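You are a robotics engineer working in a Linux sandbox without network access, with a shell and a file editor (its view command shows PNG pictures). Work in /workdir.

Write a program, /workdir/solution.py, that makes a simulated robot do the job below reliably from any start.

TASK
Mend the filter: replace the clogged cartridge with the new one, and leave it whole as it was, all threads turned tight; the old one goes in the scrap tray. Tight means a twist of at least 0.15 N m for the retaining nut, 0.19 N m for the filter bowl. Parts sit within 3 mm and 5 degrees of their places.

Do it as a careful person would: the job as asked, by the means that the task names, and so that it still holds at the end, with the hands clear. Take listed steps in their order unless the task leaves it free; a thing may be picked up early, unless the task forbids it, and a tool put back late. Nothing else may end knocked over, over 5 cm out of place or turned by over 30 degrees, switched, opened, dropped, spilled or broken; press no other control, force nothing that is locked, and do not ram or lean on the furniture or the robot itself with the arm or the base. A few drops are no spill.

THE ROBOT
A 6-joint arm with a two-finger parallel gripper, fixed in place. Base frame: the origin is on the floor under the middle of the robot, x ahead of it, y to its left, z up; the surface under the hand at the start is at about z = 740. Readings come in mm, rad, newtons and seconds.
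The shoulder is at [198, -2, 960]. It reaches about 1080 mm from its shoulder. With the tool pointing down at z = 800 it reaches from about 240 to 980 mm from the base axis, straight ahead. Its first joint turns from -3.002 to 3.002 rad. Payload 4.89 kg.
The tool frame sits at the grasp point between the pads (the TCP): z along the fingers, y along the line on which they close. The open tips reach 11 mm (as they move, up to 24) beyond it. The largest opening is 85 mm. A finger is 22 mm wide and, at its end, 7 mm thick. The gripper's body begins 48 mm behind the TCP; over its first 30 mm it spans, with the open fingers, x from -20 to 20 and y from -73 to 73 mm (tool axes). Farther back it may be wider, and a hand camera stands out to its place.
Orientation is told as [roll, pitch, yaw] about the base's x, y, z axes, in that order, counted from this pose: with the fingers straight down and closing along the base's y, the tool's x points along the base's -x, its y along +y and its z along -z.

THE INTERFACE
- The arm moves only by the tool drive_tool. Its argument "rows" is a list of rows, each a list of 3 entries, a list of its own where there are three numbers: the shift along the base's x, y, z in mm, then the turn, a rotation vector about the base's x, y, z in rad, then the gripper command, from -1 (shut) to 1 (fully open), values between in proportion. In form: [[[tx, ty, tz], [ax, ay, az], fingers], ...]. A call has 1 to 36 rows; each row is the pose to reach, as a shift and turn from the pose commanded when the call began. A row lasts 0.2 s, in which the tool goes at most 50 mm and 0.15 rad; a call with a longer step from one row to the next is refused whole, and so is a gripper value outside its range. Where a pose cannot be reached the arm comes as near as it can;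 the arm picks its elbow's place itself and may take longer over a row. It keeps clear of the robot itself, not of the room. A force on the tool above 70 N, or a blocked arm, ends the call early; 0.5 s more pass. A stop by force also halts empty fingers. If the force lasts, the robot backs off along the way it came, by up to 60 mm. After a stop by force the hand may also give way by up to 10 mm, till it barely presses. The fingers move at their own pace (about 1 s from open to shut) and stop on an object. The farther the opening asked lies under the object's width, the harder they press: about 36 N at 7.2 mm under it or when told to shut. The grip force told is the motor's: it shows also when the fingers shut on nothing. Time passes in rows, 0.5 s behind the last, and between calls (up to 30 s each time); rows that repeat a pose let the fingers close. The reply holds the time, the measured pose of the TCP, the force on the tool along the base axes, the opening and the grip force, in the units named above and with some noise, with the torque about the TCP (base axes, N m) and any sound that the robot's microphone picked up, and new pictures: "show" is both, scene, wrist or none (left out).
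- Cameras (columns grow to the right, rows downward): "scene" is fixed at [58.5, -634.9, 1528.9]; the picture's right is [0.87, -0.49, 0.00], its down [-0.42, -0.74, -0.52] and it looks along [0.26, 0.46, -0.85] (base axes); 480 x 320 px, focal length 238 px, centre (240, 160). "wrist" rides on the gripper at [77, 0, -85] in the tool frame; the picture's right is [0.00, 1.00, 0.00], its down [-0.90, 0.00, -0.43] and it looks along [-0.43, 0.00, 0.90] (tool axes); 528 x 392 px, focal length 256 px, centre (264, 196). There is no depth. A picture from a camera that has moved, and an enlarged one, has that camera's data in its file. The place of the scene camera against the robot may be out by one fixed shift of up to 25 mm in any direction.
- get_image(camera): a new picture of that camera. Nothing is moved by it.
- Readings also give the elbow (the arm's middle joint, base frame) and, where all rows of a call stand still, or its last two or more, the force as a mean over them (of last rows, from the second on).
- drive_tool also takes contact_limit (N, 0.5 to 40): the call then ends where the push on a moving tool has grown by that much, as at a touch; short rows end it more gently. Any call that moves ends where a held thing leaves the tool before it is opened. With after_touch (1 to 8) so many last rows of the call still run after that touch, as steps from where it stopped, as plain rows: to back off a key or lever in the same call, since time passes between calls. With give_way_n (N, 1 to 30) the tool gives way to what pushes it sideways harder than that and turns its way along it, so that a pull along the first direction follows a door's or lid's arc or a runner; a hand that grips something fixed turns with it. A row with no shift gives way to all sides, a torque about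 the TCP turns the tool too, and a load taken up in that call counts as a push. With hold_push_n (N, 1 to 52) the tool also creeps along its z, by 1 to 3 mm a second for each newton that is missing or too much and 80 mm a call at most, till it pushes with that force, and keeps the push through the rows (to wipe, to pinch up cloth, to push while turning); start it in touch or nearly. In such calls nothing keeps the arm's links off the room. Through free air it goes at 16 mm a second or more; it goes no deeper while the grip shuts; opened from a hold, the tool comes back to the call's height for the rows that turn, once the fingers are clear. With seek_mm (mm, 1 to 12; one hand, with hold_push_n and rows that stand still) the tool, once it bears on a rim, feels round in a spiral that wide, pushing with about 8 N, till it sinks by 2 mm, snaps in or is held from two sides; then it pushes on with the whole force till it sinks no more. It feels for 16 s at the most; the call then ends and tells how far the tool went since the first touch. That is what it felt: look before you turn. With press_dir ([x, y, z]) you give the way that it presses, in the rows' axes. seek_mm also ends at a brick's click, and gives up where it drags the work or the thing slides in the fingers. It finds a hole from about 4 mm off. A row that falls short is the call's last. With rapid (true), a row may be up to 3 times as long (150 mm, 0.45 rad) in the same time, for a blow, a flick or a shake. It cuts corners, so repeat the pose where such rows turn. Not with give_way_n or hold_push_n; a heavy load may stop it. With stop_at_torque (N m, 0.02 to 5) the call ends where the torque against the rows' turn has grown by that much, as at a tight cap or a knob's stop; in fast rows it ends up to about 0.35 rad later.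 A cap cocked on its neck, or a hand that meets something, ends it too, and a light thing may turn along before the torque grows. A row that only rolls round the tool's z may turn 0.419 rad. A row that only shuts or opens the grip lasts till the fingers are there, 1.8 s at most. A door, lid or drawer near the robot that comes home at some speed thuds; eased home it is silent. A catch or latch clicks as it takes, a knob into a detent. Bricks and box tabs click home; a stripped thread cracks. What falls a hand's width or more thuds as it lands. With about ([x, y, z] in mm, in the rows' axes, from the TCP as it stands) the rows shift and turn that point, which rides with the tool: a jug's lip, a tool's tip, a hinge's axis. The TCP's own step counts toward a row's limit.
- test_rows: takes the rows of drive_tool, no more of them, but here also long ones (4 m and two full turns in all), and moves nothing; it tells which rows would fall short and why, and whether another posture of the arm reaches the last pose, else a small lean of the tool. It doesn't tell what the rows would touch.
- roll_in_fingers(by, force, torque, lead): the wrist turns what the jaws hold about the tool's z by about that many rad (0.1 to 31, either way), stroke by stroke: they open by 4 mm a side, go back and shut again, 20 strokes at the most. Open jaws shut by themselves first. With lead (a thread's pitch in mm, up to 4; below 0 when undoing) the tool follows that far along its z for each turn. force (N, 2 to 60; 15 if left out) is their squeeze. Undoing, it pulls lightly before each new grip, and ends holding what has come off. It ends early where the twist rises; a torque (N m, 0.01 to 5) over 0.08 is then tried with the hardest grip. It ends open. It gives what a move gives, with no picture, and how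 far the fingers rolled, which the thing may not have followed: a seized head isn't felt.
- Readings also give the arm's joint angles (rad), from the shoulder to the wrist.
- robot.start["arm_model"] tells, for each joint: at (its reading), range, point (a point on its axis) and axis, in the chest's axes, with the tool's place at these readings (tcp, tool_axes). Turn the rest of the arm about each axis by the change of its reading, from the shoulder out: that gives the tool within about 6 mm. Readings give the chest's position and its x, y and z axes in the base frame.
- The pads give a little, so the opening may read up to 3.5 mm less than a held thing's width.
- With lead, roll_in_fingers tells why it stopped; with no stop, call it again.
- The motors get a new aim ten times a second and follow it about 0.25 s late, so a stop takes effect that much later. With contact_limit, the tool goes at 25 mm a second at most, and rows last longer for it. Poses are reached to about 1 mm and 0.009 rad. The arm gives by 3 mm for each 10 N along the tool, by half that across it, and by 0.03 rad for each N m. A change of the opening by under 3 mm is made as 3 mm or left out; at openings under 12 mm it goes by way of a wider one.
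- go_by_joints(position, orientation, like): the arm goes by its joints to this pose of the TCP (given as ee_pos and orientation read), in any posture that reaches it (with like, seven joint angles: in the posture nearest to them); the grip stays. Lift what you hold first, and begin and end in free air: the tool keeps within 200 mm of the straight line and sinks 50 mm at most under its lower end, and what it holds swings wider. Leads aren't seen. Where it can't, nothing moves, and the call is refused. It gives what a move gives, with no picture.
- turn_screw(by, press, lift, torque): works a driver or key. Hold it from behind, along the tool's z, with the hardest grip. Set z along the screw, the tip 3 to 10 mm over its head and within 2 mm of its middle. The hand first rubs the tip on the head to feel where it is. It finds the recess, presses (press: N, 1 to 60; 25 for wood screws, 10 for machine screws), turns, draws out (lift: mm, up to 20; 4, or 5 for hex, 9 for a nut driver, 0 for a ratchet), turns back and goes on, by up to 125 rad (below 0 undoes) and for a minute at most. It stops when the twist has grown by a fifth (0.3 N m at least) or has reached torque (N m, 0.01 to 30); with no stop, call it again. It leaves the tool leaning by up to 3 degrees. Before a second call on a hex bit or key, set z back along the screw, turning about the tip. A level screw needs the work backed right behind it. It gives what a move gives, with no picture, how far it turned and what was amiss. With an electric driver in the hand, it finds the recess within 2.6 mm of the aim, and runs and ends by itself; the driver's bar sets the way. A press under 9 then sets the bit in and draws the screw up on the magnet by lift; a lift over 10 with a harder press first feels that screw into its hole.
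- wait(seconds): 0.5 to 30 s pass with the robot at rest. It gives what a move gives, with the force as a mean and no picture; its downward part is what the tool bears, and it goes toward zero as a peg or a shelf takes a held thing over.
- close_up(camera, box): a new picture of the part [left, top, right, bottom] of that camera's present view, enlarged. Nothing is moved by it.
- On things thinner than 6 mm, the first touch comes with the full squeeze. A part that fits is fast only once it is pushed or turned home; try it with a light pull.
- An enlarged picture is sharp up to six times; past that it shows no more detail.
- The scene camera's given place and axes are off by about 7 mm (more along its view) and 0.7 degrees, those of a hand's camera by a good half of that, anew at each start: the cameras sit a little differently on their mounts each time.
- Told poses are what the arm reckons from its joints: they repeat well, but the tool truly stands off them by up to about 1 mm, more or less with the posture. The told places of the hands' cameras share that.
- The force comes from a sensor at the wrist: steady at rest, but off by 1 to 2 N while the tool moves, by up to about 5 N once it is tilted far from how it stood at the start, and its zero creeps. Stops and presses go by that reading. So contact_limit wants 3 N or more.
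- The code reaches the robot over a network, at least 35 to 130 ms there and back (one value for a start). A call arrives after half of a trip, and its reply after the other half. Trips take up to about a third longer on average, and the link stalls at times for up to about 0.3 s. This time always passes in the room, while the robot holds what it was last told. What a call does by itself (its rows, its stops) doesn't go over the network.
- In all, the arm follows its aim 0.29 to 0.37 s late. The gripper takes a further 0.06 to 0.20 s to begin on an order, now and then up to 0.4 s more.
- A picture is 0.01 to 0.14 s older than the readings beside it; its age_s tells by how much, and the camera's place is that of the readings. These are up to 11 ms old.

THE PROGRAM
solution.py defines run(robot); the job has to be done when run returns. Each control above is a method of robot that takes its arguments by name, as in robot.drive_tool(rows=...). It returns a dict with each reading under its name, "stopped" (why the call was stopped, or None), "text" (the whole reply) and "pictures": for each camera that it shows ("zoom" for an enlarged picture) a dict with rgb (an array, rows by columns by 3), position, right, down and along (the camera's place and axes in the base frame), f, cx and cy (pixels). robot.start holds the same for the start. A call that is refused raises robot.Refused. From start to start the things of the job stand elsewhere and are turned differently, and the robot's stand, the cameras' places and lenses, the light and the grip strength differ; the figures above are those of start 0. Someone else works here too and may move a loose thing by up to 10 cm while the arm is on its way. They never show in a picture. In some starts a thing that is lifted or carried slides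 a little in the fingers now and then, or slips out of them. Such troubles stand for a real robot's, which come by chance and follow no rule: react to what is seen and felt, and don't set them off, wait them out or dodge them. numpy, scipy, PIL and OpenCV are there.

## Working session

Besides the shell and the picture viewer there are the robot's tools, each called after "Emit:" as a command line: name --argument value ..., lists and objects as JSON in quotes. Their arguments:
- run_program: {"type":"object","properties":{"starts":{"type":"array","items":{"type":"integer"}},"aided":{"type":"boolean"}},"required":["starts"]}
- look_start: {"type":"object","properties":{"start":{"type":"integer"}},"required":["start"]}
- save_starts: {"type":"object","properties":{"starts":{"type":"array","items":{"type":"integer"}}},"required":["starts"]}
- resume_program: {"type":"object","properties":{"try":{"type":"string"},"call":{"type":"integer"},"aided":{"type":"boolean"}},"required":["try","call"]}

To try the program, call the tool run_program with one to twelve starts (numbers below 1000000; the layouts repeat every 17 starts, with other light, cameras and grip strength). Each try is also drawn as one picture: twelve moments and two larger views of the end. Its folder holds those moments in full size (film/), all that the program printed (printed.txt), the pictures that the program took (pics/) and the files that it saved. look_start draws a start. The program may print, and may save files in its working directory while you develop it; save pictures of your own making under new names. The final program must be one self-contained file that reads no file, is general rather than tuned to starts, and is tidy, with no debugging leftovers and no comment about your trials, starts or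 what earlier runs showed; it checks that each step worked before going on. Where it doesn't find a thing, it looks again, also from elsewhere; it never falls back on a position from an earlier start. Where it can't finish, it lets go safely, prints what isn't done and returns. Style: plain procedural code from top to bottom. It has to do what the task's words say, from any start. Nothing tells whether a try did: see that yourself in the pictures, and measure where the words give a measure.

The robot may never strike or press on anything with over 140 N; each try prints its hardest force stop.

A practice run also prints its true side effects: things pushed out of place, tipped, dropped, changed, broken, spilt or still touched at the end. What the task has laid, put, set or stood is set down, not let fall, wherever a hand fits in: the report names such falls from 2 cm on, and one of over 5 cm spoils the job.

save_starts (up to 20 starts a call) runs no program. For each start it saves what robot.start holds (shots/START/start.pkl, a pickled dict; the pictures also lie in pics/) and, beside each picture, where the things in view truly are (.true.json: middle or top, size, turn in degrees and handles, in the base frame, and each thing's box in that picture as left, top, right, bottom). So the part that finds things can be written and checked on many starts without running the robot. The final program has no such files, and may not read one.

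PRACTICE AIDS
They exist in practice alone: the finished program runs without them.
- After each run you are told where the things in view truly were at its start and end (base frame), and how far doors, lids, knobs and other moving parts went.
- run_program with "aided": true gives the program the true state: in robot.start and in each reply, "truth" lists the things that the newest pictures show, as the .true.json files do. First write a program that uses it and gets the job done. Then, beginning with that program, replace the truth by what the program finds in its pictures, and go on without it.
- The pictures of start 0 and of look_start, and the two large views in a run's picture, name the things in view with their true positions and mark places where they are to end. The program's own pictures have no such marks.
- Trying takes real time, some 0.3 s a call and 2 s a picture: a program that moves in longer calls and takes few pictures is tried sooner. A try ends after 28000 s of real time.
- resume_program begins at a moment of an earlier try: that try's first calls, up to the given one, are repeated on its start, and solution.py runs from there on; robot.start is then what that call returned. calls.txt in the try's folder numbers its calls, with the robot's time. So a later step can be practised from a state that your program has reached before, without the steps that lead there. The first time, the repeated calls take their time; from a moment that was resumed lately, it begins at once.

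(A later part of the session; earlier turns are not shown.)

```bash
cd /workdir; sed -n 420,860p solution.py
```

```text
# ---------------------------------------------------------------- finding the filter

def guard_sightings(view):
    """Places where a blue patch has the shape of the guard on the filter, the best match first."""
    guard = PARTS["guard"]
    level = guard["seat"] + guard["mark"]
    sightings = []
    for hull, pixel, area in blobs(view, "guard"):
        seen = unproject(view, pixel, level)
        foot = above(seen, guard["seat"])
        if not 300 < apart(foot, [0, 0]) < 1050:
            continue
        for _ in range(3):
            model = cv2.convexHull(project(view, outline(guard, foot, UP, view["eye"])[0]).astype(np.float32))
            model_pixel, model_area = middle_and_area(model)
            foot = foot + seen - unproject(view, model_pixel, level)
        shared = cv2.intersectConvexConvex(hull, model)[0]
        sightings.append((shared / (area + model_area - shared), foot))
    return [foot for match, foot in sorted(sightings, key=lambda s: -s[0]) if match > 0.4]


def survey_points(centre):
    ahead, left = heading(bearing(centre)), heading(bearing(centre) + np.pi / 2)
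    return [centre + a * ahead + b * left for a, b in ((-220, 140), (-220, -140), (10, -140), (10, 140))]


def swing_to(angle):
    """Takes the hand round the robot in an arc, which keeps the elbow away from the robot's mast."""
    start, radius = bearing(arm["pose"]), max(apart(arm["pose"], [0, 0]), 600)
    for between in np.linspace(start, angle, 1 + int(abs(angle - start) / 0.3))[1:]:
        with suppress(OutOfReach):
            travel(radius * heading(between), height=SURVEY_HEIGHT)


def survey(guess):
    """Takes pictures from high up round a guess. Returns them if they agree that the guard is there."""
    swing_to(bearing(guess))
    views = [look_from(point, yaw=bearing(guess)) for point in survey_points(guess)]
    feet = [foot for view in views for foot in guard_sightings(view)[:2] if apart(foot, guess) < 130]
    if len(feet) < 2 or np.sum(apart(feet, np.median(feet, 0)) < 20) < 2:
        return None
    world["filter"] = np.median(feet, 0)
    return [view["picture"] for view in views]


def find_filter():
    """Starts from what the first pictures show, and sweeps the hand camera round if that fails."""
    views = [view_of(picture, np.zeros(6)) for picture in arm["robot"].start["pictures"].values()]
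    first = bearing(arm["pose"])
    for swing in (0, 0.5, 1.0, 1.5, -0.5, -1.0, -1.5, None):
        for guess in [foot for view in views for foot in guard_sightings(view)[:2]]:
            pictures = survey(guess)
            if pictures:
                return pictures
        if swing is not None:
            angle = np.clip(first - np.sign(first) * swing, -2.6, 2.6)
            swing_to(angle)
            views = [look_from(680 * heading(angle))]
    raise Trouble("the filter was not found")


def solve_camera(pictures):
    """Finds the camera correction and the filter's axis for which all pictures of the guard agree."""
    guard = PARTS["guard"]
    tops = []
    for picture in pictures:
        view = view_of(picture, world["correction"])
        starts = guard_sightings(view)[:1] + [above(world["filter"], guard["seat"])]
        share, foot, _ = max((fit(view, "guard", foot, UP, np.eye(3), blurs=(16, 8, 4, 2, 1)) for foot in starts),
                             key=lambda result: result[0])
        if share > 0.6:
            tops.append((picture, (foot + guard["height"] * UP - view["eye"]) @ view["axes"]))

    def misfit(unknowns):
        errors = [0.03 * unknowns[2:5], 15 * unknowns[5:]]
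        for picture, seen in tops:
            view = view_of(picture, unknowns[2:])
            top = (above(unknowns, guard["seat"] + guard["height"]) - view["eye"]) @ view["axes"]
            errors += [top[:2] * seen[2] / top[2] - seen[:2], [0.2 * (top[2] - seen[2])]]
        return np.concatenate(errors)

    result = least_squares(misfit, [*world["filter"][:2], *world["correction"]])
    if len(tops) < 5 or np.abs(result.fun[6:]).max() > 1.5:
        raise Trouble("the pictures of the guard do not agree")
    world["filter"], world["correction"] = above(result.x, 0), result.x[2:]


def window_phase(view, foot):
    """The bearing of the upright guard's windows times their number, which is the same for each of them."""
    foot = fit(view, "guard", foot, UP, np.eye(3), blurs=(16, 8, 4, 2, 1))[1]
    angles = bearing(view["eye"] - foot) + np.radians(np.arange(-44, 45))
    ring = foot + PARTS["guard"]["radius"] * np.array([heading(angle) for angle in angles])
    pixels = project(view, ring + np.arange(32, 64, 2)[:, None, None] * UP)
    wall = np.log(np.transpose([sample(view["rgb"][..., c], pixels).mean(0) for c in range(3)]) + 10)
    gaps = np.linalg.norm(wall - median_filter(wall, (35, 1), mode="mirror"), axis=1) > 0.22
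    return np.angle(gaps @ np.exp(1j * GUARD_WINDOWS * angles))


def touch_guard(force):
    """Presses on the guard's top with the fingertips. Returns how far over its proper height it is then felt."""
    level = PARTS["guard"]["seat"] + PARTS["guard"]["height"] + TIP_REACH
    set_fingers(30)
    touch = feel_down(level - 22, force, step=2 if force < 10 else 1)
    if touch is None:
        raise Trouble("the guard is not where it was seen")
    move(above(world["filter"], level + 15))
    return touch - level


def measure_filter():
    """Uses the guard as a gauge for the hand camera, and touches its top to learn the table's height."""
    guard = PARTS["guard"]
    top = guard["seat"] + guard["height"]
    yaw = bearing(world["filter"])
    view = look_from(world["filter"], top + 110)
    for foot in [foot for foot in guard_sightings(view) if apart(foot, world["filter"]) < 50][:1]:
        share, foot, _ = fit(view, "guard", foot, UP, np.eye(3), blurs=(4, 2, 1))
        if share > 0.6:
            world["table"], world["filter"] = foot[2] - guard["seat"], foot
    pictures = []
    for back, left, height, swing in ((0, 0, 105, 0), (0, 0, 50, 0), (0, 0, 50, 1.4),
                                      (35, 50, 55, 0), (0, 0, 50, -1.4), (35, -50, 55, 0)):
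        point = world["filter"] - back * heading(yaw) + left * heading(yaw + np.pi / 2)
        move(above(point, top + height), yaw + swing)
        pictures.append(look_closely(above(world["filter"], top - 25), 62)["picture"])
    solve_camera(pictures)
    move(above(world["filter"], top + 55), yaw)
    world["table"] += touch_guard(4)
    solve_camera(pictures)
    world["windows"] = window_phase(view_of(pictures[1], world["correction"]), above(world["filter"], guard["seat"]))


# ---------------------------------------------------------------- the table and the room for the hand

def bare_table(view):
    """Which pixels show nothing but the table top."""
    logs = np.log((cv2.GaussianBlur(view["rgb"].astype(np.float32), (0, 0), 1.2) + 5) / np.float32(world["grey"] + 5))
    light = logs.mean(2)
    slope = np.hypot(cv2.Sobel(light, cv2.CV_32F, 1, 0), cv2.Sobel(light, cv2.CV_32F, 0, 1)) / 8
    plain = ((np.abs(logs[..., 0] - logs[..., 2]) < 0.08) & (np.abs(logs[..., 1] - light) < 0.035)
             & (np.abs(light + 0.1) < 0.5) & (slope < 0.025))
    return cv2.morphologyEx(plain.astype(np.uint8), cv2.MORPH_OPEN, np.ones((7, 7), np.uint8))


def see_tray(view):
    """Notes the tray's corners if the view shows the whole of it."""
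    for hull, _, _ in sorted(blobs(view, "tray"), key=lambda blob: -blob[2])[:2]:
        box = cv2.minAreaRect(unproject(view, hull[:, 0], 22)[:, :2].astype(np.float32))
        if np.abs(np.sort(box[1]) - [100, 130]).max() < 14 and apart(box[0], world["filter"]) < WORK_REACH + 100:
            world["tray"] = cv2.boxPoints(box)
            return True
    return False


def map_table(pictures):
    """Learns the table's colour, and where the tray, the new cartridge and all other things are."""
    views = [view_of(picture, world["correction"]) for picture in pictures]
    line = np.arange(-MAP_REACH, MAP_REACH + 1, CELL)
    cells = np.dstack([*np.meshgrid(line, line), np.zeros((len(line),) * 2)]) + above(world["filter"], 0)
    near = cells[(apart(cells, world["filter"]) < 250) & (apart(cells, [0, 0]) < apart(world["filter"], [0, 0]))]
    colours = np.vstack([np.transpose([sample(view["rgb"][..., c], project(view, near)) for c in range(3)]) for view in views])
    colours = colours[colours.min(1) > 0]
    tints = colours / colours.mean(1, keepdims=True)
    world["grey"] = np.median(tints, 0) * np.median(colours.mean(1))
    bare = np.any([sample(bare_table(view), project(view, cells)) > 0.9 for view in views], 0)
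    clutter = cv2.morphologyEx(bare.astype(np.uint8), cv2.MORPH_OPEN, np.ones((7, 7), np.uint8)) == 0
    clutter &= apart(cells, world["filter"]) > 105
    if any(see_tray(view) for view in views):
        clutter &= apart(cells, world["tray"].mean(0)) > 110
    clutter = cv2.morphologyEx(clutter.astype(np.uint8), cv2.MORPH_OPEN, np.ones((15, 15), np.uint8))
    world.update(cells=cells, clutter=distance_transform_edt(clutter) * CELL)
    find("new cartridge", views)
    if "tray" not in world:
        find_tray()


def in_reach(point):
    """Whether the arm gets to a point from the filter without passing over unknown things."""
    line = np.linspace(world["filter"][:2], point[:2], 60)
    depth = sample(world["clutter"], (line - world["cells"][0, 0, :2]) / CELL)
    return 330 < apart(point, [0, 0]) < ARM_REACH and apart(point, world["filter"]) < MAP_REACH - 20 and depth.max() < 20


def obstacles(but=None):
    """What the hand has to keep clear of, as upright cylinders: x, y, radius and height.

    The bare table is taken to end in an edge toward the robot, and in tall things behind the filter.
    """
    x, y, _ = world["filter"]
    stack = (26, BOWL_TOP) if "bowl" in world["fitted"] else (17, STUD_TOP + 6)
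    found = [(x, y, 72, 8), (x, y, 42, 52), (x, y, *stack)]
    for name, (foot, axis) in world["loose"].items():
        part = PARTS[name]
        if name != but and abs(axis[2]) > 0.7:
            found.append((*foot[:2], part["radius"], part["height"]))
        elif name != but:
            found += [(*(foot + axis * part["height"] * k)[:2], part["radius"], 2 * part["radius"]) for k in (0.1, 0.5, 0.9)]
    for corner, following in zip(world["tray"], np.roll(world["tray"], 1, 0)):
        found += [(*point, 3, TRAY_RIM) for point in np.linspace(corner, following, 14)]
    border = world["cells"][(world["clutter"] > 0) & (world["clutter"] < 1.2 * CELL)][::3]
    behind = (border - world["filter"]) @ heading(bearing(world["filter"])) > -120
    return np.array(found + [(*point[:2], 0, 265 if tall else -40) for point, tall in zip(border, behind)])


def hand_room(pose, opening, things):
    """The least gap between the obstacles and the hand, the wrist and the camera's line of sight, all taken as balls."""
    half = opening / 2
    balls = [(0, 0, -242, 60), (77, 0, -92, 24), (45, 0, -100, 20), (0, 0, -70, 24), (55, 0, -55, 8), (38, 0, -32, 8)]
    balls += [(0, 0, z, 47) for z in (-110, -140, -170, -200)]
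    for side in (-1, 1):
        balls += [(x, side * (half + 4), z, 5) for x in (-7, 7) for z in (18, 5, -10)]
        balls += [(0, side * (half + 12), -22, 13), (0, side * (half + 18), -42, 15), (0, side * (half / 2 + 32), -65, 21)]
    balls = np.array(balls, float)
    axes = tool_axes(*pose[3:])
    centres = pose[:3] + balls[:, :3] @ axes.T
    left = heading(bearing(centres[0]) - 0.25 + np.pi / 2)
    wrist = centres[0] - 100 * unit(np.cross(axes[:, 2], left))
    centres = np.vstack([centres, wrist, wrist - 127 * left])
    beside = np.maximum(apart(centres[:, None], things) - things[:, 2], 0)
    over = np.maximum(centres[:, 2:] - world["table"] - things[:, 3], 0)
    return (np.hypot(beside, over).min(1) - [*balls[:, 3], 60, 60]).min()


def best_way(ways, name):
    """Of several (place, yaw, opening, drawback), the one with room for the hand and about the usual yaw.

    Ways that were blocked before are shunned. Returns the room, the place, the yaw and the opening.
    """
    things = obstacles(name)
    rooms, scores = [], []
    for place, yaw, opening, drawback in ways:
        room = hand_room(np.array([*place, yaw, 0]), opening, things)
        blocked = sum(abs(np.sin(yaw - other)) < 0.25 and opening == width for other, width in world["blocked"])
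        rooms.append(room)
        scores.append(min(room, 22) + 5 * min(room, 3) - 2 * abs(yaw - bearing(place)) - drawback - 40 * blocked)
    best = np.argmax(scores)
    return rooms[best], *ways[best][:3]


def any_yaw(place, opening, drawback=0):
    return [(place, bearing(place) + swing, opening, drawback) for swing in np.arange(-2.6, 2.3, 0.2)]


def reachable_yaw(yaw, point):
    usual = bearing(point) - 0.2
    return np.clip(wrapped(yaw, usual), usual - 2.7, usual + 2.7)


def free_spots(name):
    """Spots for a part on the table, the best first: close to the filter, with room all round."""
    spots = world["cells"][::4, ::4].reshape(-1, 3)
    radius = apart(spots, [0, 0])
    spots = spots[(radius > 450) & (radius < 860) & (apart(spots, world["tray"].mean(0)) > 100)
                  & (apart(spots, world["filter"]) < WORK_REACH)]
    things = obstacles(name)
    wanted = np.select([things[:, 3] > 200, things[:, 3] > 60], [140, 90], 65)
    lack = np.maximum(wanted - apart(spots[:, None], things) + things[:, 2], 0).max(1)
    cost = apart(spots, world["filter"]) + 0.3 * apart(spots, [0, 0]) + 6 * lack
    return [spot for spot in spots[np.argsort(cost)[:400]] if in_reach(spot)]


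def leans(name):
    """How far the hand leans when it grips a part to turn it over, and when it sets it down."""
    return (-0.78, 1.19) if name == "baffle" else (-np.pi / 6, np.pi / 3)


def turning_place(name):
    """A spot and a yaw at which the hand has room to lean far over to either side."""
    things = obstacles(name)
    first, last = leans(name)
    choices = []
    for spot in world["cells"][::7, ::7].reshape(-1, 3):
        handy = 480 < apart(spot, [0, 0]) < 900 and apart(spot, world["filter"]) < WORK_REACH
        if not (handy and in_reach(spot) and (apart(things, spot) - things[:, 2]).min() > 70):
            continue
        for yaw in bearing(spot) - 0.25 + np.array([-1.8, -1.15, -0.5, 0.5, 1.15, 1.8]):
            if apart(spot + 240 * heading(yaw), [0, 0]) < 990:
                poses = [np.array([*above(spot + 20 * tilt * heading(yaw), 25), yaw, tilt]) for tilt in (first, 0, last / 2, last)]
                room = min(hand_room(pose, 70, things) for pose in [*poses, poses[1] + [0, 0, 0, np.pi, 0]])
                choices.append((0.04 * apart(spot, world["filter"]) - min(room, 40), poses))
    for _, poses in sorted(choices, key=lambda choice: choice[0])[:30]:
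        if can_reach([poses[1] + [0, 0, 200, 0, 0], *poses, poses[-1] + [0, 0, CLEAR_HEIGHT, 0, 0]]):
            return poses[1][:3], poses[1][3]
    raise Trouble(f"there is no room to stand the {name} up")


# ---------------------------------------------------------------- finding the parts

def patches(view, name):
    """The pixels at which the view shows a patch of about the part's colour and size."""
    part = PARTS[name]
    full = 110 if name == "bowl" else 2 * part["radius"] * max(part["height"], 1.5 * part["radius"])
    found = []
    for hull, pixel, area in blobs(view, name):
        point = unproject(view, pixel, part["radius"])
        size = area * ((point - view["eye"]) @ view["axes"][:, 2] / view["f"]) ** 2
        short, long = sorted(cv2.minAreaRect(hull)[1])
        if 0.15 * full < size < 4 * full and long < 4 * short:
            found.append(pixel)
    return found


def colour_match(view, name, foot, axis):
    """How much of a part's coloured shape shows its colour, and how much of the colour there lies beside the shape."""
    drums = PARTS[name]["drums"][name == "bowl":]
    shape = covered(view, [outline(dict(drums=[drum], rims=[]), foot, axis, view["eye"])[0] for drum in drums])
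    off = distance_transform_edt(~shape)[colour_mask(view, name)]
    return np.sum(off == 0) / max(shape.sum(), 1), np.sum((off > 3) & (off < 30)) / max(np.sum(off < 30), 1)


def shows_colour(view, name, foot, axis):
    return colour_match(view, name, foot, axis)[0] > 0.15


def open_end_up(view, foot, axis):
    """Whether the guard, standing on either end, shows its dark inside within a bright rim."""
    top = foot + axis * PARTS["guard"]["height"] * (axis[2] > 0)
    ring = np.array([heading(angle) for angle in np.linspace(0, 2 * np.pi, 36)])
    inside, rim = (np.median(sample(view["rgb"].max(2), project(view, top + radius * ring))) for radius in (16, 24))
    return inside < 0.7 * rim


def possible_poses(view, pixel, name, slants, floors, count):
    """Poses with the part's coloured spot at a pixel: for each slant and each floor height, so many directions."""
    poses = []
    for slant in slants:
        for angle in np.linspace(0, 2 * np.pi, count if slant % 180 else 1, endpoint=False):
            axis = np.cos(np.radians(slant)) * UP + np.sin(np.radians(slant)) * heading(angle)
            mark = axis * PARTS[name]["mark"]
            high = mark[2] - underside(name, above([0, 0], 0), axis)
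            poses += [(unproject(view, pixel, floor + high) - mark, axis) for floor in floors]
    return poses


def resting_pose(wide, pixel, name):
    """Tries each way in which a part can rest with its coloured spot at a pixel. Returns the best, or None.

    It is first taken to stand or lie on the table. If that fits badly, it may rest askew or on something else.
    """
    part = PARTS[name]
    on_end = [slant for slant in part["rests"] if slant % 180 == 0]
    standing = [(foot + shift * unit(wide["axes"][:, 2] * [1, 1, 0]), axis)
                for foot, axis in possible_poses(wide, pixel, name, on_end, [0], 1) for shift in (0, -5, 5)]
    lying = possible_poses(wide, pixel, name, [slant for slant in part["rests"] if slant % 180], [0], max(part["mark"] // 2, 12))
    askew = (possible_poses(wide, pixel, name, on_end, [8, 50, 100], 1)
             + possible_poses(wide, pixel, name, (40, 90, 140)[:len(on_end) + 1], [4, 50], 6))
    results = []
    for poses, enough in ((standing, 0.76), (lying, 0.62), (askew, 0)):
        if poses is askew:
            askew += [pose for _, pose in results[:4]]
        else:
            ends = np.vstack([[foot, foot + axis * part["height"]] for foot, axis in poses])
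            spread = part["height"] / 4 if poses is standing else apart(ends, ends.mean(0)).max()
            view = look_closely(ends.mean(0), spread + part["radius"] + 12)
        blurs = (4, 2, 1) if name == "bowl" and poses is not standing else (16, 8, 4, 2, 1)
        for foot, axis in poses:
            ways = (np.eye(3), null_space([axis]).T) if poses is askew else (np.eye(3)[:2], [UP] * (poses is lying))
            share, foot, axis = fit(view, name, foot, axis, *ways, blurs=blurs)
            if name == "guard" and abs(axis[2]) > 0.95 and open_end_up(view, foot, axis) == (axis[2] > 0):
                foot, axis = foot + axis * part["height"], -axis
            filled, spilt = colour_match(view, name, foot, axis)
            if filled > 0.15 and -5 < underside(name, foot, axis) < STUD_TOP + 10:
                results.append((share - spilt - 0.08 * (poses is askew), (foot, axis)))
        results.sort(key=lambda result: -result[0])
        if results and results[0][0] > max(enough, 0.55):
            return results[0][1]
    return None


def examine(name, point):
    """Looks for a part from over a point, and notes how it rests.

    The ends of a lying tube look alike from above, so it is taken to point the way in which it was laid down.
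    """
    part = PARTS[name]
    view = look_from(point, max(safe_height(), part["height"] + 100), bearing(point) + (0, 1.4, -1.4)[world["failures"] % 3])
    pixels = sorted(patches(view, name), key=lambda pixel: apart(unproject(view, pixel, part["mark"]), point))
    for pixel in pixels[:2]:
        pose = resting_pose(view, pixel, name) if apart(unproject(view, pixel, part["mark"]), point) < 70 else None
        if pose and in_reach(middle_of(name, *pose)):
            foot, axis = pose
            tube = len(part["drums"]) == 1 and abs(axis[2]) < 0.5
            if tube and name in world["loose"] and axis @ world["loose"][name][1] < -0.5:
                foot, axis = foot + axis * part["height"], -axis
            world["loose"][name] = foot, axis
            return True
    return False


def overviews(last):
    """Views from high up: first over a place, then all round the filter, from two sides."""
    for swing in (0, 1.2):
        for point in [last] + survey_points(world["filter"]):
            yield look_from(point, yaw=bearing(point) + swing)


def find(name, views=()):
    """Finds a part on the table, where it was last or elsewhere."""
    last = middle_of(name, *world["loose"][name]) if name in world["loose"] else world["lost at"]
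    if name in world["loose"] and examine(name, last):
        return
    for source in (views, overviews(last)):
        for view in source:
            points = [unproject(view, pixel, PARTS[name]["radius"]) for pixel in patches(view, name)]
            points = sorted(filter(in_reach, points), key=lambda point: (apart(point, world["filter"]) < 80, apart(point, last)))
            if any(examine(name, point) for point in points[:3]):
                return
    raise Trouble(f"the {name} is nowhere to be seen within reach")


def find_tray():
    if not any(see_tray(view) for view in overviews(world["tray"].mean(0) if "tray" in world else world["filter"])):
        raise Trouble("the scrap tray is nowhere to be seen")


def height_on_filter(name):
    """Looks at the filter. Returns how far over its seat the part is, or None if it is not on there."""
    part = PARTS[name]
    arm["opening"] = 85
    travel(world["filter"], height=max(safe_height(), part["seat"] + part["height"] + 50))
    seat = above(world["filter"], part["seat"])
    view = look_closely(seat + UP * 0.6 * part["height"], part["radius"] + part["height"] / 4 + 12)
    share, foot, _ = max((fit(view, name, seat + UP * lift, UP, [UP, view["axes"][:, 0]], blurs=(4, 2, 1))
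                          for lift in (0, part["thread"] + 2)), key=lambda result: result[0])
    lift = foot[2] - seat[2]
    there = share > 0.58 and apart(foot, seat) < 3 and -3.5 < lift < part["thread"] + 6
    return lift if there and shows_colour(view, name, foot, UP) else None


def offset_from_grip(name):
    """How far to the side an upright part is seen from its proper place between the fingers; None if it is not seen.

    Where a step has failed a few times already, a part that is not seen is left to the sense of touch.
    """
    part = PARTS[name]
    pose, axes = measured()
    foot = pose[:3] + axes[:, 2] * part["grip"]
    view = look_closely(foot + UP * 0.65 * part["height"], part["radius"] + part["height"] / 5 + 8)
    share, seen, _ = fit(view, name, foot, -axes[:, 2], axes.T[:2], blurs=(16, 8, 4, 2, 1))
```

```bash
cd /workdir; sed -n 860,1290p solution.py
```

```text
    share, seen, _ = fit(view, name, foot, -axes[:, 2], axes.T[:2], blurs=(16, 8, 4, 2, 1))
    if share > 0.55 or share > 0.35 and shows_colour(view, name, seen, UP):
        return (seen - foot) * [1, 1, 0]
    return np.zeros(3) if world["failures"] > 2 else None


# ---------------------------------------------------------------- handling parts on the table

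def stands_on_table(name):
    foot, axis = world["loose"][name]
    return axis[2] > 0.99 and underside(name, foot, axis) < 3


def lift_off(name, force):
    """Lifts a part that has just been gripped, taking care that it is free."""
    world["loose"].pop(name, None)
    world["lost at"] = arm["pose"][:3]
    if move(arm["pose"][:3] + 16 * UP, step=2, contact_limit=force):
        let_go(12)
        raise Trouble(f"the {name} does not come free")


def best_grip(name):
    """How to grip a loose part from above. A lying one is taken across if it can be, or else higher up or askew."""
    part = PARTS[name]
    foot, axis = world["loose"][name]
    steep, reach = axis[2] ** 2, part["grip"] - part["height"] / 2
    along = min(reach, 0.3 * part["height"])
    place = middle_of(name, foot, axis) + axis * axis[2] * along
    place = place + UP * (steep * (reach - along) + (1 - steep) * max(26.5 - part["radius"], 6))
    if steep > 0.95:
        return best_way(any_yaw(place, 2 * part["radius"] + 18), name)
    ways = any_yaw(place, np.hypot(part["height"], 2 * part["radius"]) + 10, 35) if part["height"] < 60 else []
    for yaw in bearing(axis) + np.array([0, np.pi]):
        ways += [(place, reachable_yaw(yaw, place), 2 * part["radius"] + gap, 18 - gap) for gap in (18, 8)]
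        if part["height"] > 60:
            ways.append((place + 14 * UP, reachable_yaw(yaw, place), 2 * part["radius"] + 12, 30))
        else:
            ways.append((place, reachable_yaw(yaw + np.pi / 2, place), max(part["height"], 2 * part["radius"]) + 12, 30))
    return best_way(ways, name)


def pick_up(name):
    """Grips a loose part from above, however it rests, and lifts it off."""
    foot, axis = world["loose"][name]
    _, place, yaw, arm["opening"] = best_grip(name)
    level = place[2] - world["table"]
    travel(place, yaw, max(safe_height(), level + 45))
    touch = feel_down(level, step=6)
    if touch is not None and touch > level + 12:
        world["blocked"].append((yaw, arm["opening"]))
        raise Trouble(f"something is in the way of the {name}")
    if touch is not None:
        move(above(place, touch + 3))
    elif stands_on_table(name):
        offset = offset_from_grip(name)
        if offset is None or np.linalg.norm(offset) > 6:
            raise Trouble(f"the {name} is no longer where it was")
        move(above(measured()[0][:3] + offset, level))
    close_on(name, foot + (arm["pose"][:3] - place) * [1, 1, 0], axis)
    lift_off(name, 15)


def set_down(floor=0):
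    """Lowers the held part till it touches a floor about this high, and lets go. Returns whether that worked.

    After an early touch it is kept. Either something was in the way or it has slid down, as the next try will show.
    """
    expected = floor + hang()
    touch = feel_down(expected + 12, step=6)
    if touch is None:
        touch = feel_down(5)
    if touch is not None:
        arm["grasp"][0] -= (touch - expected) * UP @ arm["axes"]
        if touch < expected + 20:
            world["loose"][arm["holds"]] = held_pose()
            let_go()
    rise()
    return not arm["holds"]


def bring_over(spot, floor=0):
    """Carries the held part over a spot, with the hand turned so that it will have room down there."""
    travel(spot, best_way(any_yaw(above(spot, floor + hang()), arm["width"] + 16), arm["holds"])[2])


def park(name, shun=()):
    """Sets the held part down on a free spot of the table, well away from the points to shun."""
    tried = []
    for spot in free_spots(name):
        if len(tried) < 4 and all(apart(spot, other) > 70 for other in tried) and all(apart(spot, other) > 130 for other in shun):
            tried.append(spot)
            bring_over(spot)
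            if set_down():
                return
    raise Trouble(f"there is no free spot for the {name}")


def grip_leaning(name, yaw, tilt, back, gap):
    """Grips a loose part with the hand leaning and the TCP this far short of its middle, and lifts it off."""
    foot, axis = world["loose"][name]
    middle = middle_of(name, foot, axis)
    place = middle - back * heading(yaw)
    level = max(TIP_REACH * np.cos(tilt) - FINGER_WIDTH / 2 * np.sin(tilt) + 1.6, 2 * (middle[2] - world["table"]) - 20)
    arm["opening"] = 2 * PARTS[name]["radius"] + gap
    if hand_room(np.array([*above(place, level), yaw, tilt]), arm["opening"], obstacles(name)) < -15:
        raise Trouble(f"there is no room for the arm at the {name}")
    travel(place, yaw)
    move(above(place, safe_height()), tilt=tilt)
    touch = feel_down(level, step=4)
    if touch is not None and touch > level + 5:
        raise Trouble(f"something is in the way of the {name}")
    if touch is not None:
        move(arm["pose"][:3] + 3 * UP)
    close_on(name, foot, axis)
    lift_off(name, 15)


def draw_in(name):
    """Brings a part closer if it is too far out for the upright hand. Fingers that point outward reach farther."""
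    foot, axis = world["loose"][name]
    middle = middle_of(name, foot, axis)
    outward, excess = bearing(middle), apart(middle, within_reach(middle, safe_height()))
    if excess < 2:
        return
    grips = 2 if PARTS[name]["height"] > 60 else 4
    swing = np.clip(wrapped(grips * (bearing(axis) - outward)) / grips, -0.7, 0.7) if abs(axis[2]) < 0.97 else 0
    lean = min(0.1 + excess / (200 * np.cos(swing)), 0.55)
    spot, yaw = turning_place(name)
    grip_leaning(name, outward + swing, -lean, 18 * lean, 30)
    move(above(arm["pose"][:3] - 30 * heading(outward), safe_height()), step=15)
    move(above(spot, safe_height()), yaw, step=25)
    set_down()
    free_hand()
    find(name)


def get_at(name):
    """Finds a part, brings it closer if it is far out, and moves the guard or the bowl away if the hand has no room."""
    find(name)
    draw_in(name)
    for other in ("guard", "bowl"):
        point = middle_of(name, *world["loose"][name])
        close = other != name and other in world["loose"] and apart(middle_of(other, *world["loose"][other]), point) < 115
        if close and best_grip(name)[0] < 4:
            find(other)
            pick_up(other)
            park(other, [point])
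            find(name)


def turn_over(name, yaw):
    """Grips a part with the hand leaning one way and sets it down with the hand leaning the other way.

    That is a quarter turn at most, which lays an inverted part on its side and stands a lying one up.
    The flat baffle is turned further, till it tips onto its face.
    """
    part = PARTS[name]
    foot, axis = world["loose"][name]
    middle = middle_of(name, foot, axis)
    first, last = leans(name)
    share = min(np.arccos(max(axis[2], -1)) / (last - first), 1)
    high_after = part["radius"] if axis[2] < -0.99 else part["height"] / 2
    back = 14 if name == "baffle" else max(21 - high_after, 0) * share
    grip_leaning(name, yaw, first * share, back, 18)
    move(above(arm["pose"], 100))
    move(tilt=last * share)
    move(arm["pose"][:3] + (middle - middle_of(name, *held_pose())) * [1, 1, 0])
    set_down()


def stand_up(name):
    """Finds a part and, if it has fallen, gets it to stand upright on the table again."""
    for _ in range(7):
        get_at(name)
        if stands_on_table(name):
            return
        foot, axis = world["loose"][name]
        spot, yaw = turning_place(name)
        in_place = apart(middle_of(name, foot, axis), spot) < 25 and underside(name, foot, axis) < 3
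        if in_place and axis[2] < -0.99:
            turn_over(name, yaw)
        elif in_place and np.cos(bearing(-axis) - yaw) > 0.9:
            turn_over(name, wrapped(bearing(-axis), yaw))
        else:
            pick_up(name)
            travel(spot, yaw if abs(axis[2]) > 0.97 else reachable_yaw(arm["pose"][3] + yaw - bearing(-axis), spot))
            set_down()
        free_hand()
    raise Trouble(f"the {name} does not stay upright")


# ---------------------------------------------------------------- threads

def stroke(name, lift, sense, turn=0.13, **limits):
    """Grips a threaded part that is `lift` over its seat and turns it once, following the thread.

    A sense of 1 undoes it and -1 does it up. Returns the angle turned and whether a limit ended the turn.
    """
    part = PARTS[name]
    usual = bearing(world["filter"])
    place = above(world["filter"], part["seat"] + lift + part["grip"])
    move(place, usual - 1.35 * sense, 0.0)
    close_on(name)
    if sense < 0:
        move(place - 0.6 * UP)
    start = measured()[0][3]
    stopped = move(arm["pose"][:3] + UP * sense * part["pitch"] * 2.7 / (2 * np.pi), usual + 1.35 * sense, turn=turn, **limits)
    return abs(measured()[0][3] - start), stopped


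def unscrew(name, lift):
    """Turns a part till a light pull lifts it. It is then left in the fingers."""
    part = PARTS[name]
    for _ in range(int(2 * np.pi * part["thread"] / part["pitch"] / 2.7) + 9):
        angle, _ = stroke(name, lift, 1)
        lift = min(lift + angle * part["pitch"] / (2 * np.pi), part["thread"])
        place, before = arm["pose"][:3], measured()[0][2]
        move(place + 4 * UP)
        if measured()[0][2] - before > 2.2:
            return
        move(place)
        let_go(12)
    raise Trouble(f"the {name} does not come off its thread")


def screw_down(name, lift):
    """Turns a part down till the twist holds on a fresh grip too, then snugs it with two slow strokes.

    The pads creep on the narrow nut, so it only gets tight by being wound on for long while they slip.
    """
    part = PARTS[name]
    per_rad = part["pitch"] / (2 * np.pi)
    check, final = part["tight"]
    stopped = False
    for _ in range(int(part["thread"] / per_rad / 2.7) + 9):
        slowly = stopped or lift < 4.5 * per_rad
        held_before = stopped
        angle, stopped = stroke(name, max(lift, 0), -1, 0.05 if slowly else 0.13, stop_at_torque=check)
        let_go(12)
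        lift -= angle * per_rad
        if held_before and stopped and angle < 0.4:
            for _ in range(2):
                stroke(name, max(lift, 0), -1, 0.04, stop_at_torque=final)
                let_go(12)
            return
    raise Trouble(f"the {name} does not get tight")


# ---------------------------------------------------------------- the job

def take_off(name, lift):
    """Grips a part on the filter, frees it and lifts it clear."""
    part = PARTS[name]
    arm["opening"] = 2 * part["radius"] + 14
    travel(world["filter"])
    if feel_down(part["seat"] + lift + part["grip"], step=5) is not None:
        raise Trouble(f"something is in the way of the {name}")
    if part["thread"]:
        unscrew(name, lift)
    else:
        close_on(name)
    lift_off(name, 38 if name == "guard" else 12)
    move(above(world["filter"], safe_height()), step=5)


def line_up_windows():
    """Turns the held guard so that its windows face as they did at first."""
    foot = held_pose()[0]
    phase = window_phase(look_closely(foot + 60 * UP, 52), foot)
    move(yaw=arm["pose"][3] + wrapped(world["windows"] - phase) / GUARD_WINDOWS)


def put_on(name):
    """Lowers the held part onto the filter till it bears on its seat or its thread, and lets go of it there."""
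    part = PARTS[name]
    rest = part["seat"] + part["grip"] + (1.5 if name == "guard" else part["thread"])
    travel(world["filter"])
    if name == "guard":
        line_up_windows()
    offset = offset_from_grip(name)
    if offset is None or np.linalg.norm(offset) > 3:
        raise Trouble(f"the {name} has shifted in the fingers")
    move(above(world["filter"] - offset, safe_height()))
    touch = feel_down(rest + 8, force=6, step=4)
    if touch is None:
        touch = feel_down(rest - 7, force=6)
    if touch is not None and touch > rest + 1.5:
        touch = seek()
    if touch is None or touch > rest + 3:
        raise Trouble(f"the {name} did not go onto the filter")
    let_go(12)
    world["fitted"].add(name)


def snap_guard():
    """Presses the guard home, and feels whether it then sits as low as it did at first."""
    for force in (24, 30, 32):
        travel(world["filter"])
        touch_guard(force)
        if touch_guard(4) < 0.6:
            return
    raise Trouble("the guard does not snap home")


def view_of_tray():
    """Looks at the tray from over it, finding it again if it has been moved."""
    view = look_from(world["tray"].mean(0), 215)
    if see_tray(view):
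        return view
    find_tray()
    return look_from(world["tray"].mean(0), 215)


def in_tray(name):
    """Looks whether a part is inside the tray's rim."""
    view = view_of_tray()
    points = [unproject(view, pixel, 20) for pixel in patches(view, name)]
    return any(cv2.pointPolygonTest(world["tray"], tuple(point[:2]), True) > 8 for point in points)


def scrap(name):
    """Sets a part down in the middle of the tray, picking it up first if it has fallen."""
    if not arm["holds"]:
        get_at(name)
        pick_up(name)
    view_of_tray()
    bring_over(world["tray"].mean(0), TRAY_FLOOR)
    if not (set_down(TRAY_FLOOR) and in_tray(name)):
        raise Trouble(f"the {name} is not in the tray")


def size_up(_):
    """One try at finding and measuring the filter and all that is round it."""
    pictures = find_filter()
    measure_filter()
    world["lost at"] = world["filter"]
    map_table(pictures)


def strip(name):
    """One try at getting a part off the filter: onto the table, or into the tray if it is the old cartridge."""
    lift = None if name in world["loose"] else height_on_filter(name)
    if lift is not None:
        take_off(name, float(np.clip(lift, 0, PARTS[name]["thread"])))
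    world["fitted"].discard(name)
    if name != "old cartridge":
        free_hand()
        stand_up(name)
    elif arm["holds"] or world["failures"] < 4 or not in_tray(name):
        scrap(name)


def build(name):
    """One try at getting a part from the table onto its seat, and tight if it has a thread."""
    part = PARTS[name]
    lift = None if name in world["loose"] else height_on_filter(name)
    if lift is None:
        world["fitted"].discard(name)
        stand_up(name)
        pick_up(name)
        put_on(name)
        lift = part["thread"]
    world["fitted"].add(name)
    if part["thread"]:
        screw_down(name, float(np.clip(lift, 0, part["thread"])))
    if name == "guard":
        snap_guard()
    lift = height_on_filter(name)
    if lift is None or lift > 2.8:
        raise Trouble(f"the {name} is not on its seat")


def free_hand():
    """Leaves a held part on the filter if it is still on there, or else stands it on the table."""
    if arm["holds"] in world["fitted"]:
        let_go(12)
    rise()
    if arm["holds"]:
        park(arm["holds"])


def keep_trying(step, name):
    world.update(failures=0, blocked=[])
    while True:
        try:
            free_hand()
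            return step(name)
        except (Trouble, arm["robot"].Refused) as trouble:
            world["failures"] += 1
            if world["failures"] > 8:
                raise
            print(f"Trying again: {trouble}.")


def withdraw():
    """Sets down whatever is still held and takes the hand well clear."""
    with suppress(Trouble):
        free_hand()
    with suppress(Trouble):
        if arm["holds"]:
            feel_down(20, step=3)
            let_go(12)
        travel(arm["pose"][:3], height=300)


def run(robot):
    arm.update(robot=robot, reading=robot.start, pose=np.zeros(5), opening=85, holds=None)
    arm["pose"], arm["axes"] = measured()
    arm["pivot"] = np.add(robot.start["chest position"], robot.start["arm_model"]["point"][0])[:2]
    lens = view_of(robot.start["pictures"]["wrist"], np.zeros(6))
    arm["lens"] = dict(lens, eye=(lens["eye"] - arm["pose"][:3]) @ arm["axes"], axes=arm["axes"].T @ lens["axes"])
    world.clear()
    world.update(table=ROUGH_TABLE, correction=np.zeros(6), grey=np.full(3, 110.0), loose={},
                 fitted={"guard", "bowl", "nut", "baffle", "old cartridge"})
    to_do = [(size_up, "filter")]
    to_do += [(strip, name) for name in ("guard", "bowl", "nut", "baffle", "old cartridge")]
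    to_do += [(build, name) for name in ("new cartridge", "baffle", "nut", "bowl", "guard")]
    try:
        while to_do:
            keep_trying(*to_do[0])
            to_do.pop(0)
        print("The filter has its new cartridge and is whole and tight; the old one is in the tray.")
    except (Trouble, robot.Refused) as trouble:
        verbs = {size_up: "measuring", strip: "taking off", build: "fitting"}
        print(f"Stopped because {trouble}. Not done: {', '.join(f'{verbs[step]} the {name}' for step, name in to_do)}.")
    withdraw()
```

View /workdir/runs/057_start514/film.png

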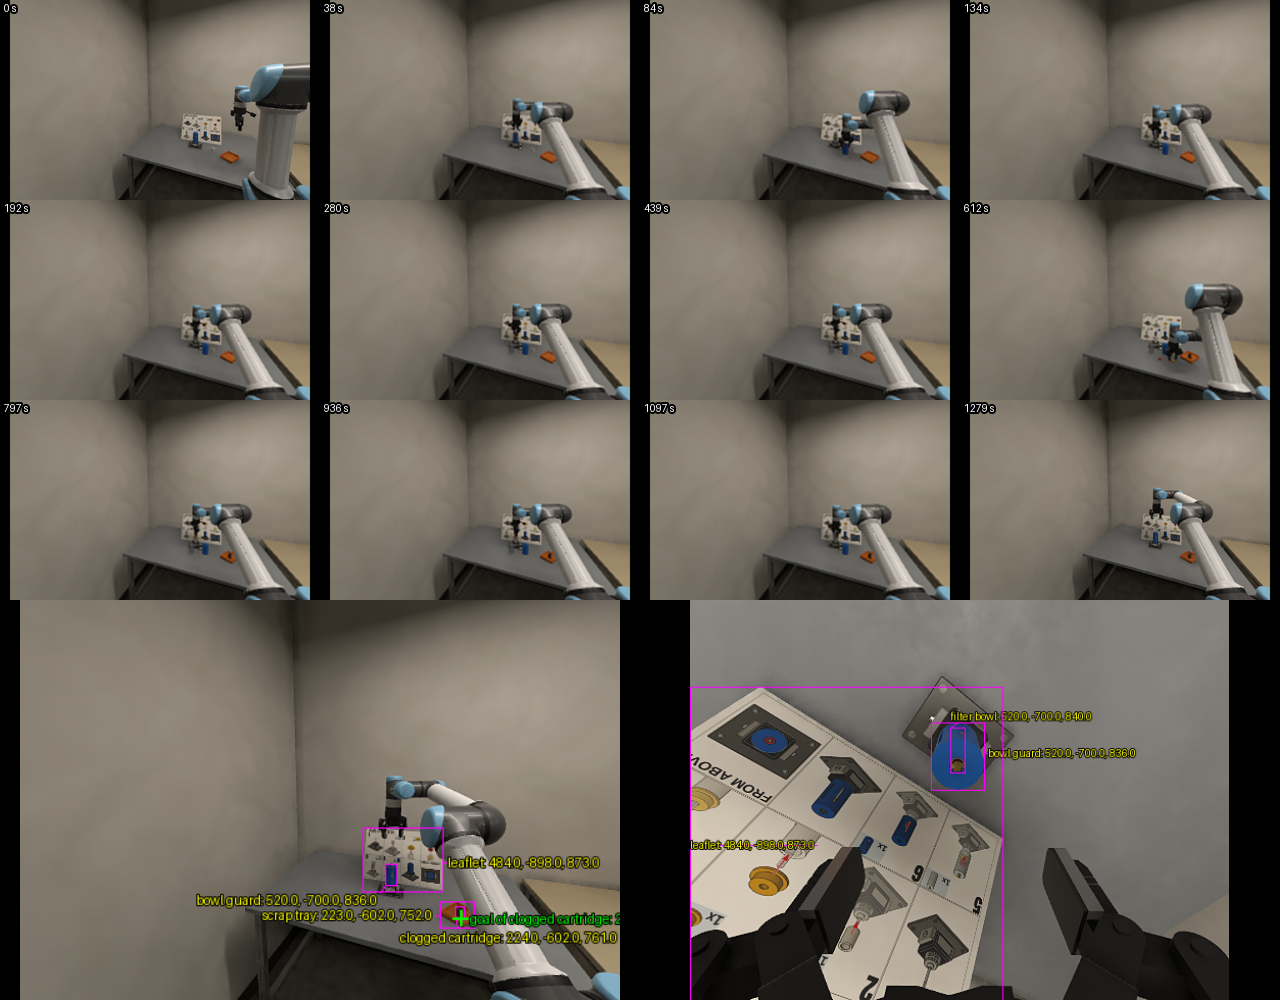

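View /workdir/runs/057_start523/film.png

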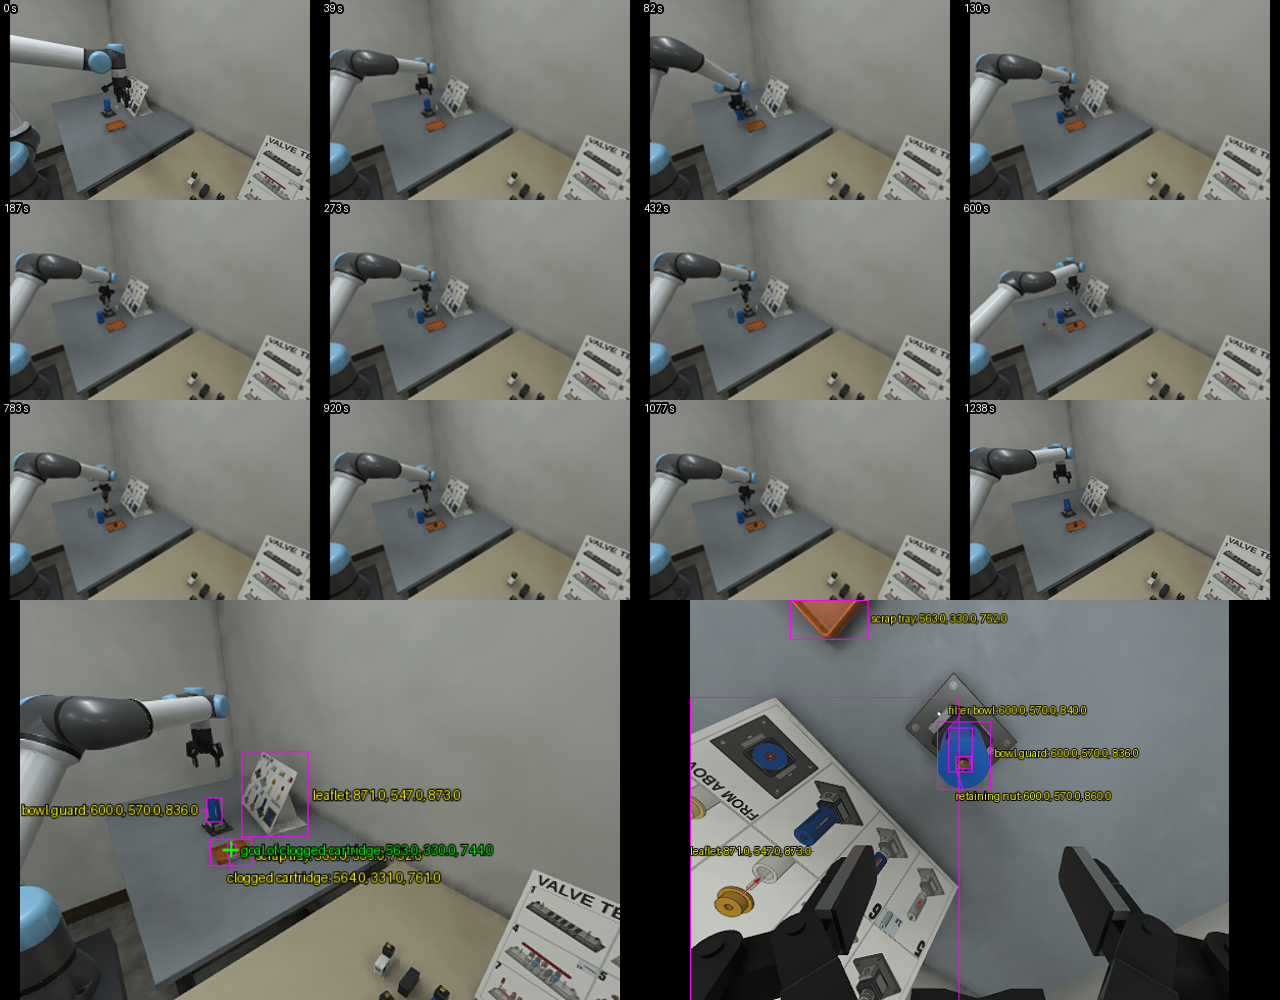

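```bash
cd /workdir/runs; ls 054_start504; sed -n 365,392p 054_start504/calls.txt | cut -c1-260; echo; sed -n 432,458p 054_start507/calls.txt | cut -c1-260; cat ../dev/src/devtail.py
```

```text
calls.txt
film
film.png
pics
printed.txt
solution.py
365 907.3 s drive_tool
366 908.6 s drive_tool
367 910.5 s drive_tool
368 911.8 s drive_tool
369 913.2 s drive_tool
370 914.8 s drive_tool
371 916.0 s drive_tool
372 917.7 s drive_tool
373 919.0 s drive_tool
374 924.5 s drive_tool
375 930.8 s drive_tool
376 935.9 s drive_tool
377 938.2 s drive_tool
378 943.5 s drive_tool
379 945.1 s drive_tool
380 946.4 s drive_tool
381 954.4 s drive_tool
382 961.1 s drive_tool
383 966.1 s drive_tool
384 969.3 s drive_tool
385 970.8 s drive_tool
386 974.1 s drive_tool
387 974.1 s close_up
388 976.4 s drive_tool
389 976.4 s get_image
390 976.6 s close_up
391 978.5 s drive_tool
392 983.6 s drive_tool

432 1098.3 s drive_tool
433 1103.8 s drive_tool
434 1110.5 s drive_tool
435 1112.0 s drive_tool
436 1116.7 s drive_tool
437 1118.4 s drive_tool
438 1119.6 s drive_tool
439 1120.7 s drive_tool
440 1122.4 s drive_tool
441 1123.7 s drive_tool
442 1125.6 s drive_tool
443 1126.9 s drive_tool
444 1128.0 s drive_tool
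445 1129.7 s drive_tool
446 1131.0 s drive_tool
447 1132.7 s drive_tool
448 1133.9 s drive_tool
449 1134.9 s drive_tool
450 1136.6 s drive_tool
451 1138.3 s drive_tool
452 1141.6 s drive_tool
453 1141.7 s close_up
454 1143.8 s drive_tool
455 1143.9 s get_image
456 1144.2 s close_up
457 1146.7 s drive_tool
458 1152.6 s drive_tool


# ======== development only ========
import pickle, time, traceback
LOG = open('log.txt', 'w')
def log(*a): print(*a, file=LOG, flush=True)
np.set_printoptions(precision=2, suppress=True, linewidth=200)
TRUE = {'guard': 'bowl guard', 'bowl': 'filter bowl', 'nut': 'retaining nut', 'baffle': 'baffle', 'old cartridge': 'clogged cartridge', 'new cartridge': 'cartridge'}
DEV = dict(n=0, depth=0, truth={})
class Spy:
    def __init__(s, r): s.r = r; s.start = r.start; s.Refused = r.Refused
    def __getattr__(s, k):
        f = getattr(s.r, k)
        def g(**kw):
            r = f(**kw); DEV['n'] += 1
            pad = f"{DEV['n']:4d} " + '  ' * DEV['depth']
            if r.get('pictures'):
                pic = list(r['pictures'].values())[0]
                pickle.dump(dict(pic=pic, truth=r.get('truth'), world={a: b for a, b in world.items() if a not in ('cells', 'clutter')},
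                                 r={a: b for a, b in arm['reading'].items() if a != 'pictures'}, holds=arm['holds']), open(f"p{DEV['n']:04d}.pkl", 'wb'))
                log(pad + k, kw.get('box', ''))
            elif 'ee_pos' in r:
                rows = kw.get('rows', [])
                log(pad + f"{k[:5]} n{len(rows)} t{r['time']} p{r['ee_pos']} o{r['orientation']} F{r['force']} Tz{r['ft_torque'][2]} w{r['grip_width']} g{r['grasp_force']}",
                    {a: b for a, b in kw.items() if a != 'rows'} or '', (r['stopped'] or '')[:70], [l for l in r['text'].split('\n') if 'sound' in l or 'hear' in l] or '')
            for t in r.get('truth') or []:
                if 'centre' in t:
                    key = (tuple(t['centre']), t['tilt'])
                    held = arm['holds'] and TRUE[arm['holds']] == t['name']
                    if held and 'ee_pos' in arm['reading']:
                        rr = r if 'ee_pos' in r else arm['reading']
                        A = Rotation.from_euler('xyz', rr['orientation']).as_matrix() @ FINGERS_DOWN
                        rel = (np.array(t['centre']) - rr['ee_pos']) @ A
                        p = PARTS[arm['holds']]; rel[2] -= p['grip'] - p['height'] / 2
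                        if abs(rel).max() > 1.8 or t['tilt'] > 1: log(pad + '   HELD', t['name'], rel, 'tilt', t['tilt'])
                    elif DEV['truth'].get(t['name']) != key:
                        log(pad + '   TRUTH', t['name'], t['centre'], 'yaw', t['yaw'], 'tilt', t['tilt'])
                    DEV['truth'][t['name']] = key
            return r
        return g
def short(v):
    if isinstance(v, dict): return 'view'
    if isinstance(v, (list, tuple)): return '(' + ','.join(short(x) for x in v[:4]) + ')'
    if isinstance(v, (float, np.floating)): return f'{v:.2f}'
    return str(v)[:60]
def traced(name, quiet=False):
    f = globals()[name]
    def g(*a, **kw):
        pad = '     ' + '  ' * DEV['depth']
        if not quiet: log(pad + '> ' + name, ' '.join(short(x) for x in a))
        DEV['depth'] += 1
        try: r = f(*a, **kw)
        except Exception as e:
            log(pad + '! ' + name, repr(e)); raise
        finally: DEV['depth'] -= 1
        if r is not None: log(pad + '< ' + name, short(a[1]) if name == 'fit' else '', short(r))
        if name == 'solve_camera': log(pad + 'CAL', world['filter'], world['correction'][:3], np.degrees(world['correction'][3:]))
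        if name == 'map_table': pickle.dump(world, open('world.pkl', 'wb'))
        return r
    globals()[name] = g
for _n in ('find_filter survey measure_filter solve_camera map_table find examine resting_pose find_tray height_on_filter offset_from_grip pick_up set_down park '
           'get_at stand_up turn_over turning_place seek snap_guard touch_guard free_hand quarter_turn stroke unscrew screw_down take_off put_on scrap in_tray strip build withdraw').split():
    if _n in globals(): traced(_n)
for _n in 'window_phase fit guard_sightings see_tray shows_colour best_way feel_down'.split():
    if _n in globals(): traced(_n, True)
_run = run
def run(robot):
    t0 = time.process_time()
    try: _run(Spy(robot))
    except Exception: print(traceback.format_exc()[-1200:])
    print('calls', DEV['n'], 'cpu', round(time.process_time() - t0))
```

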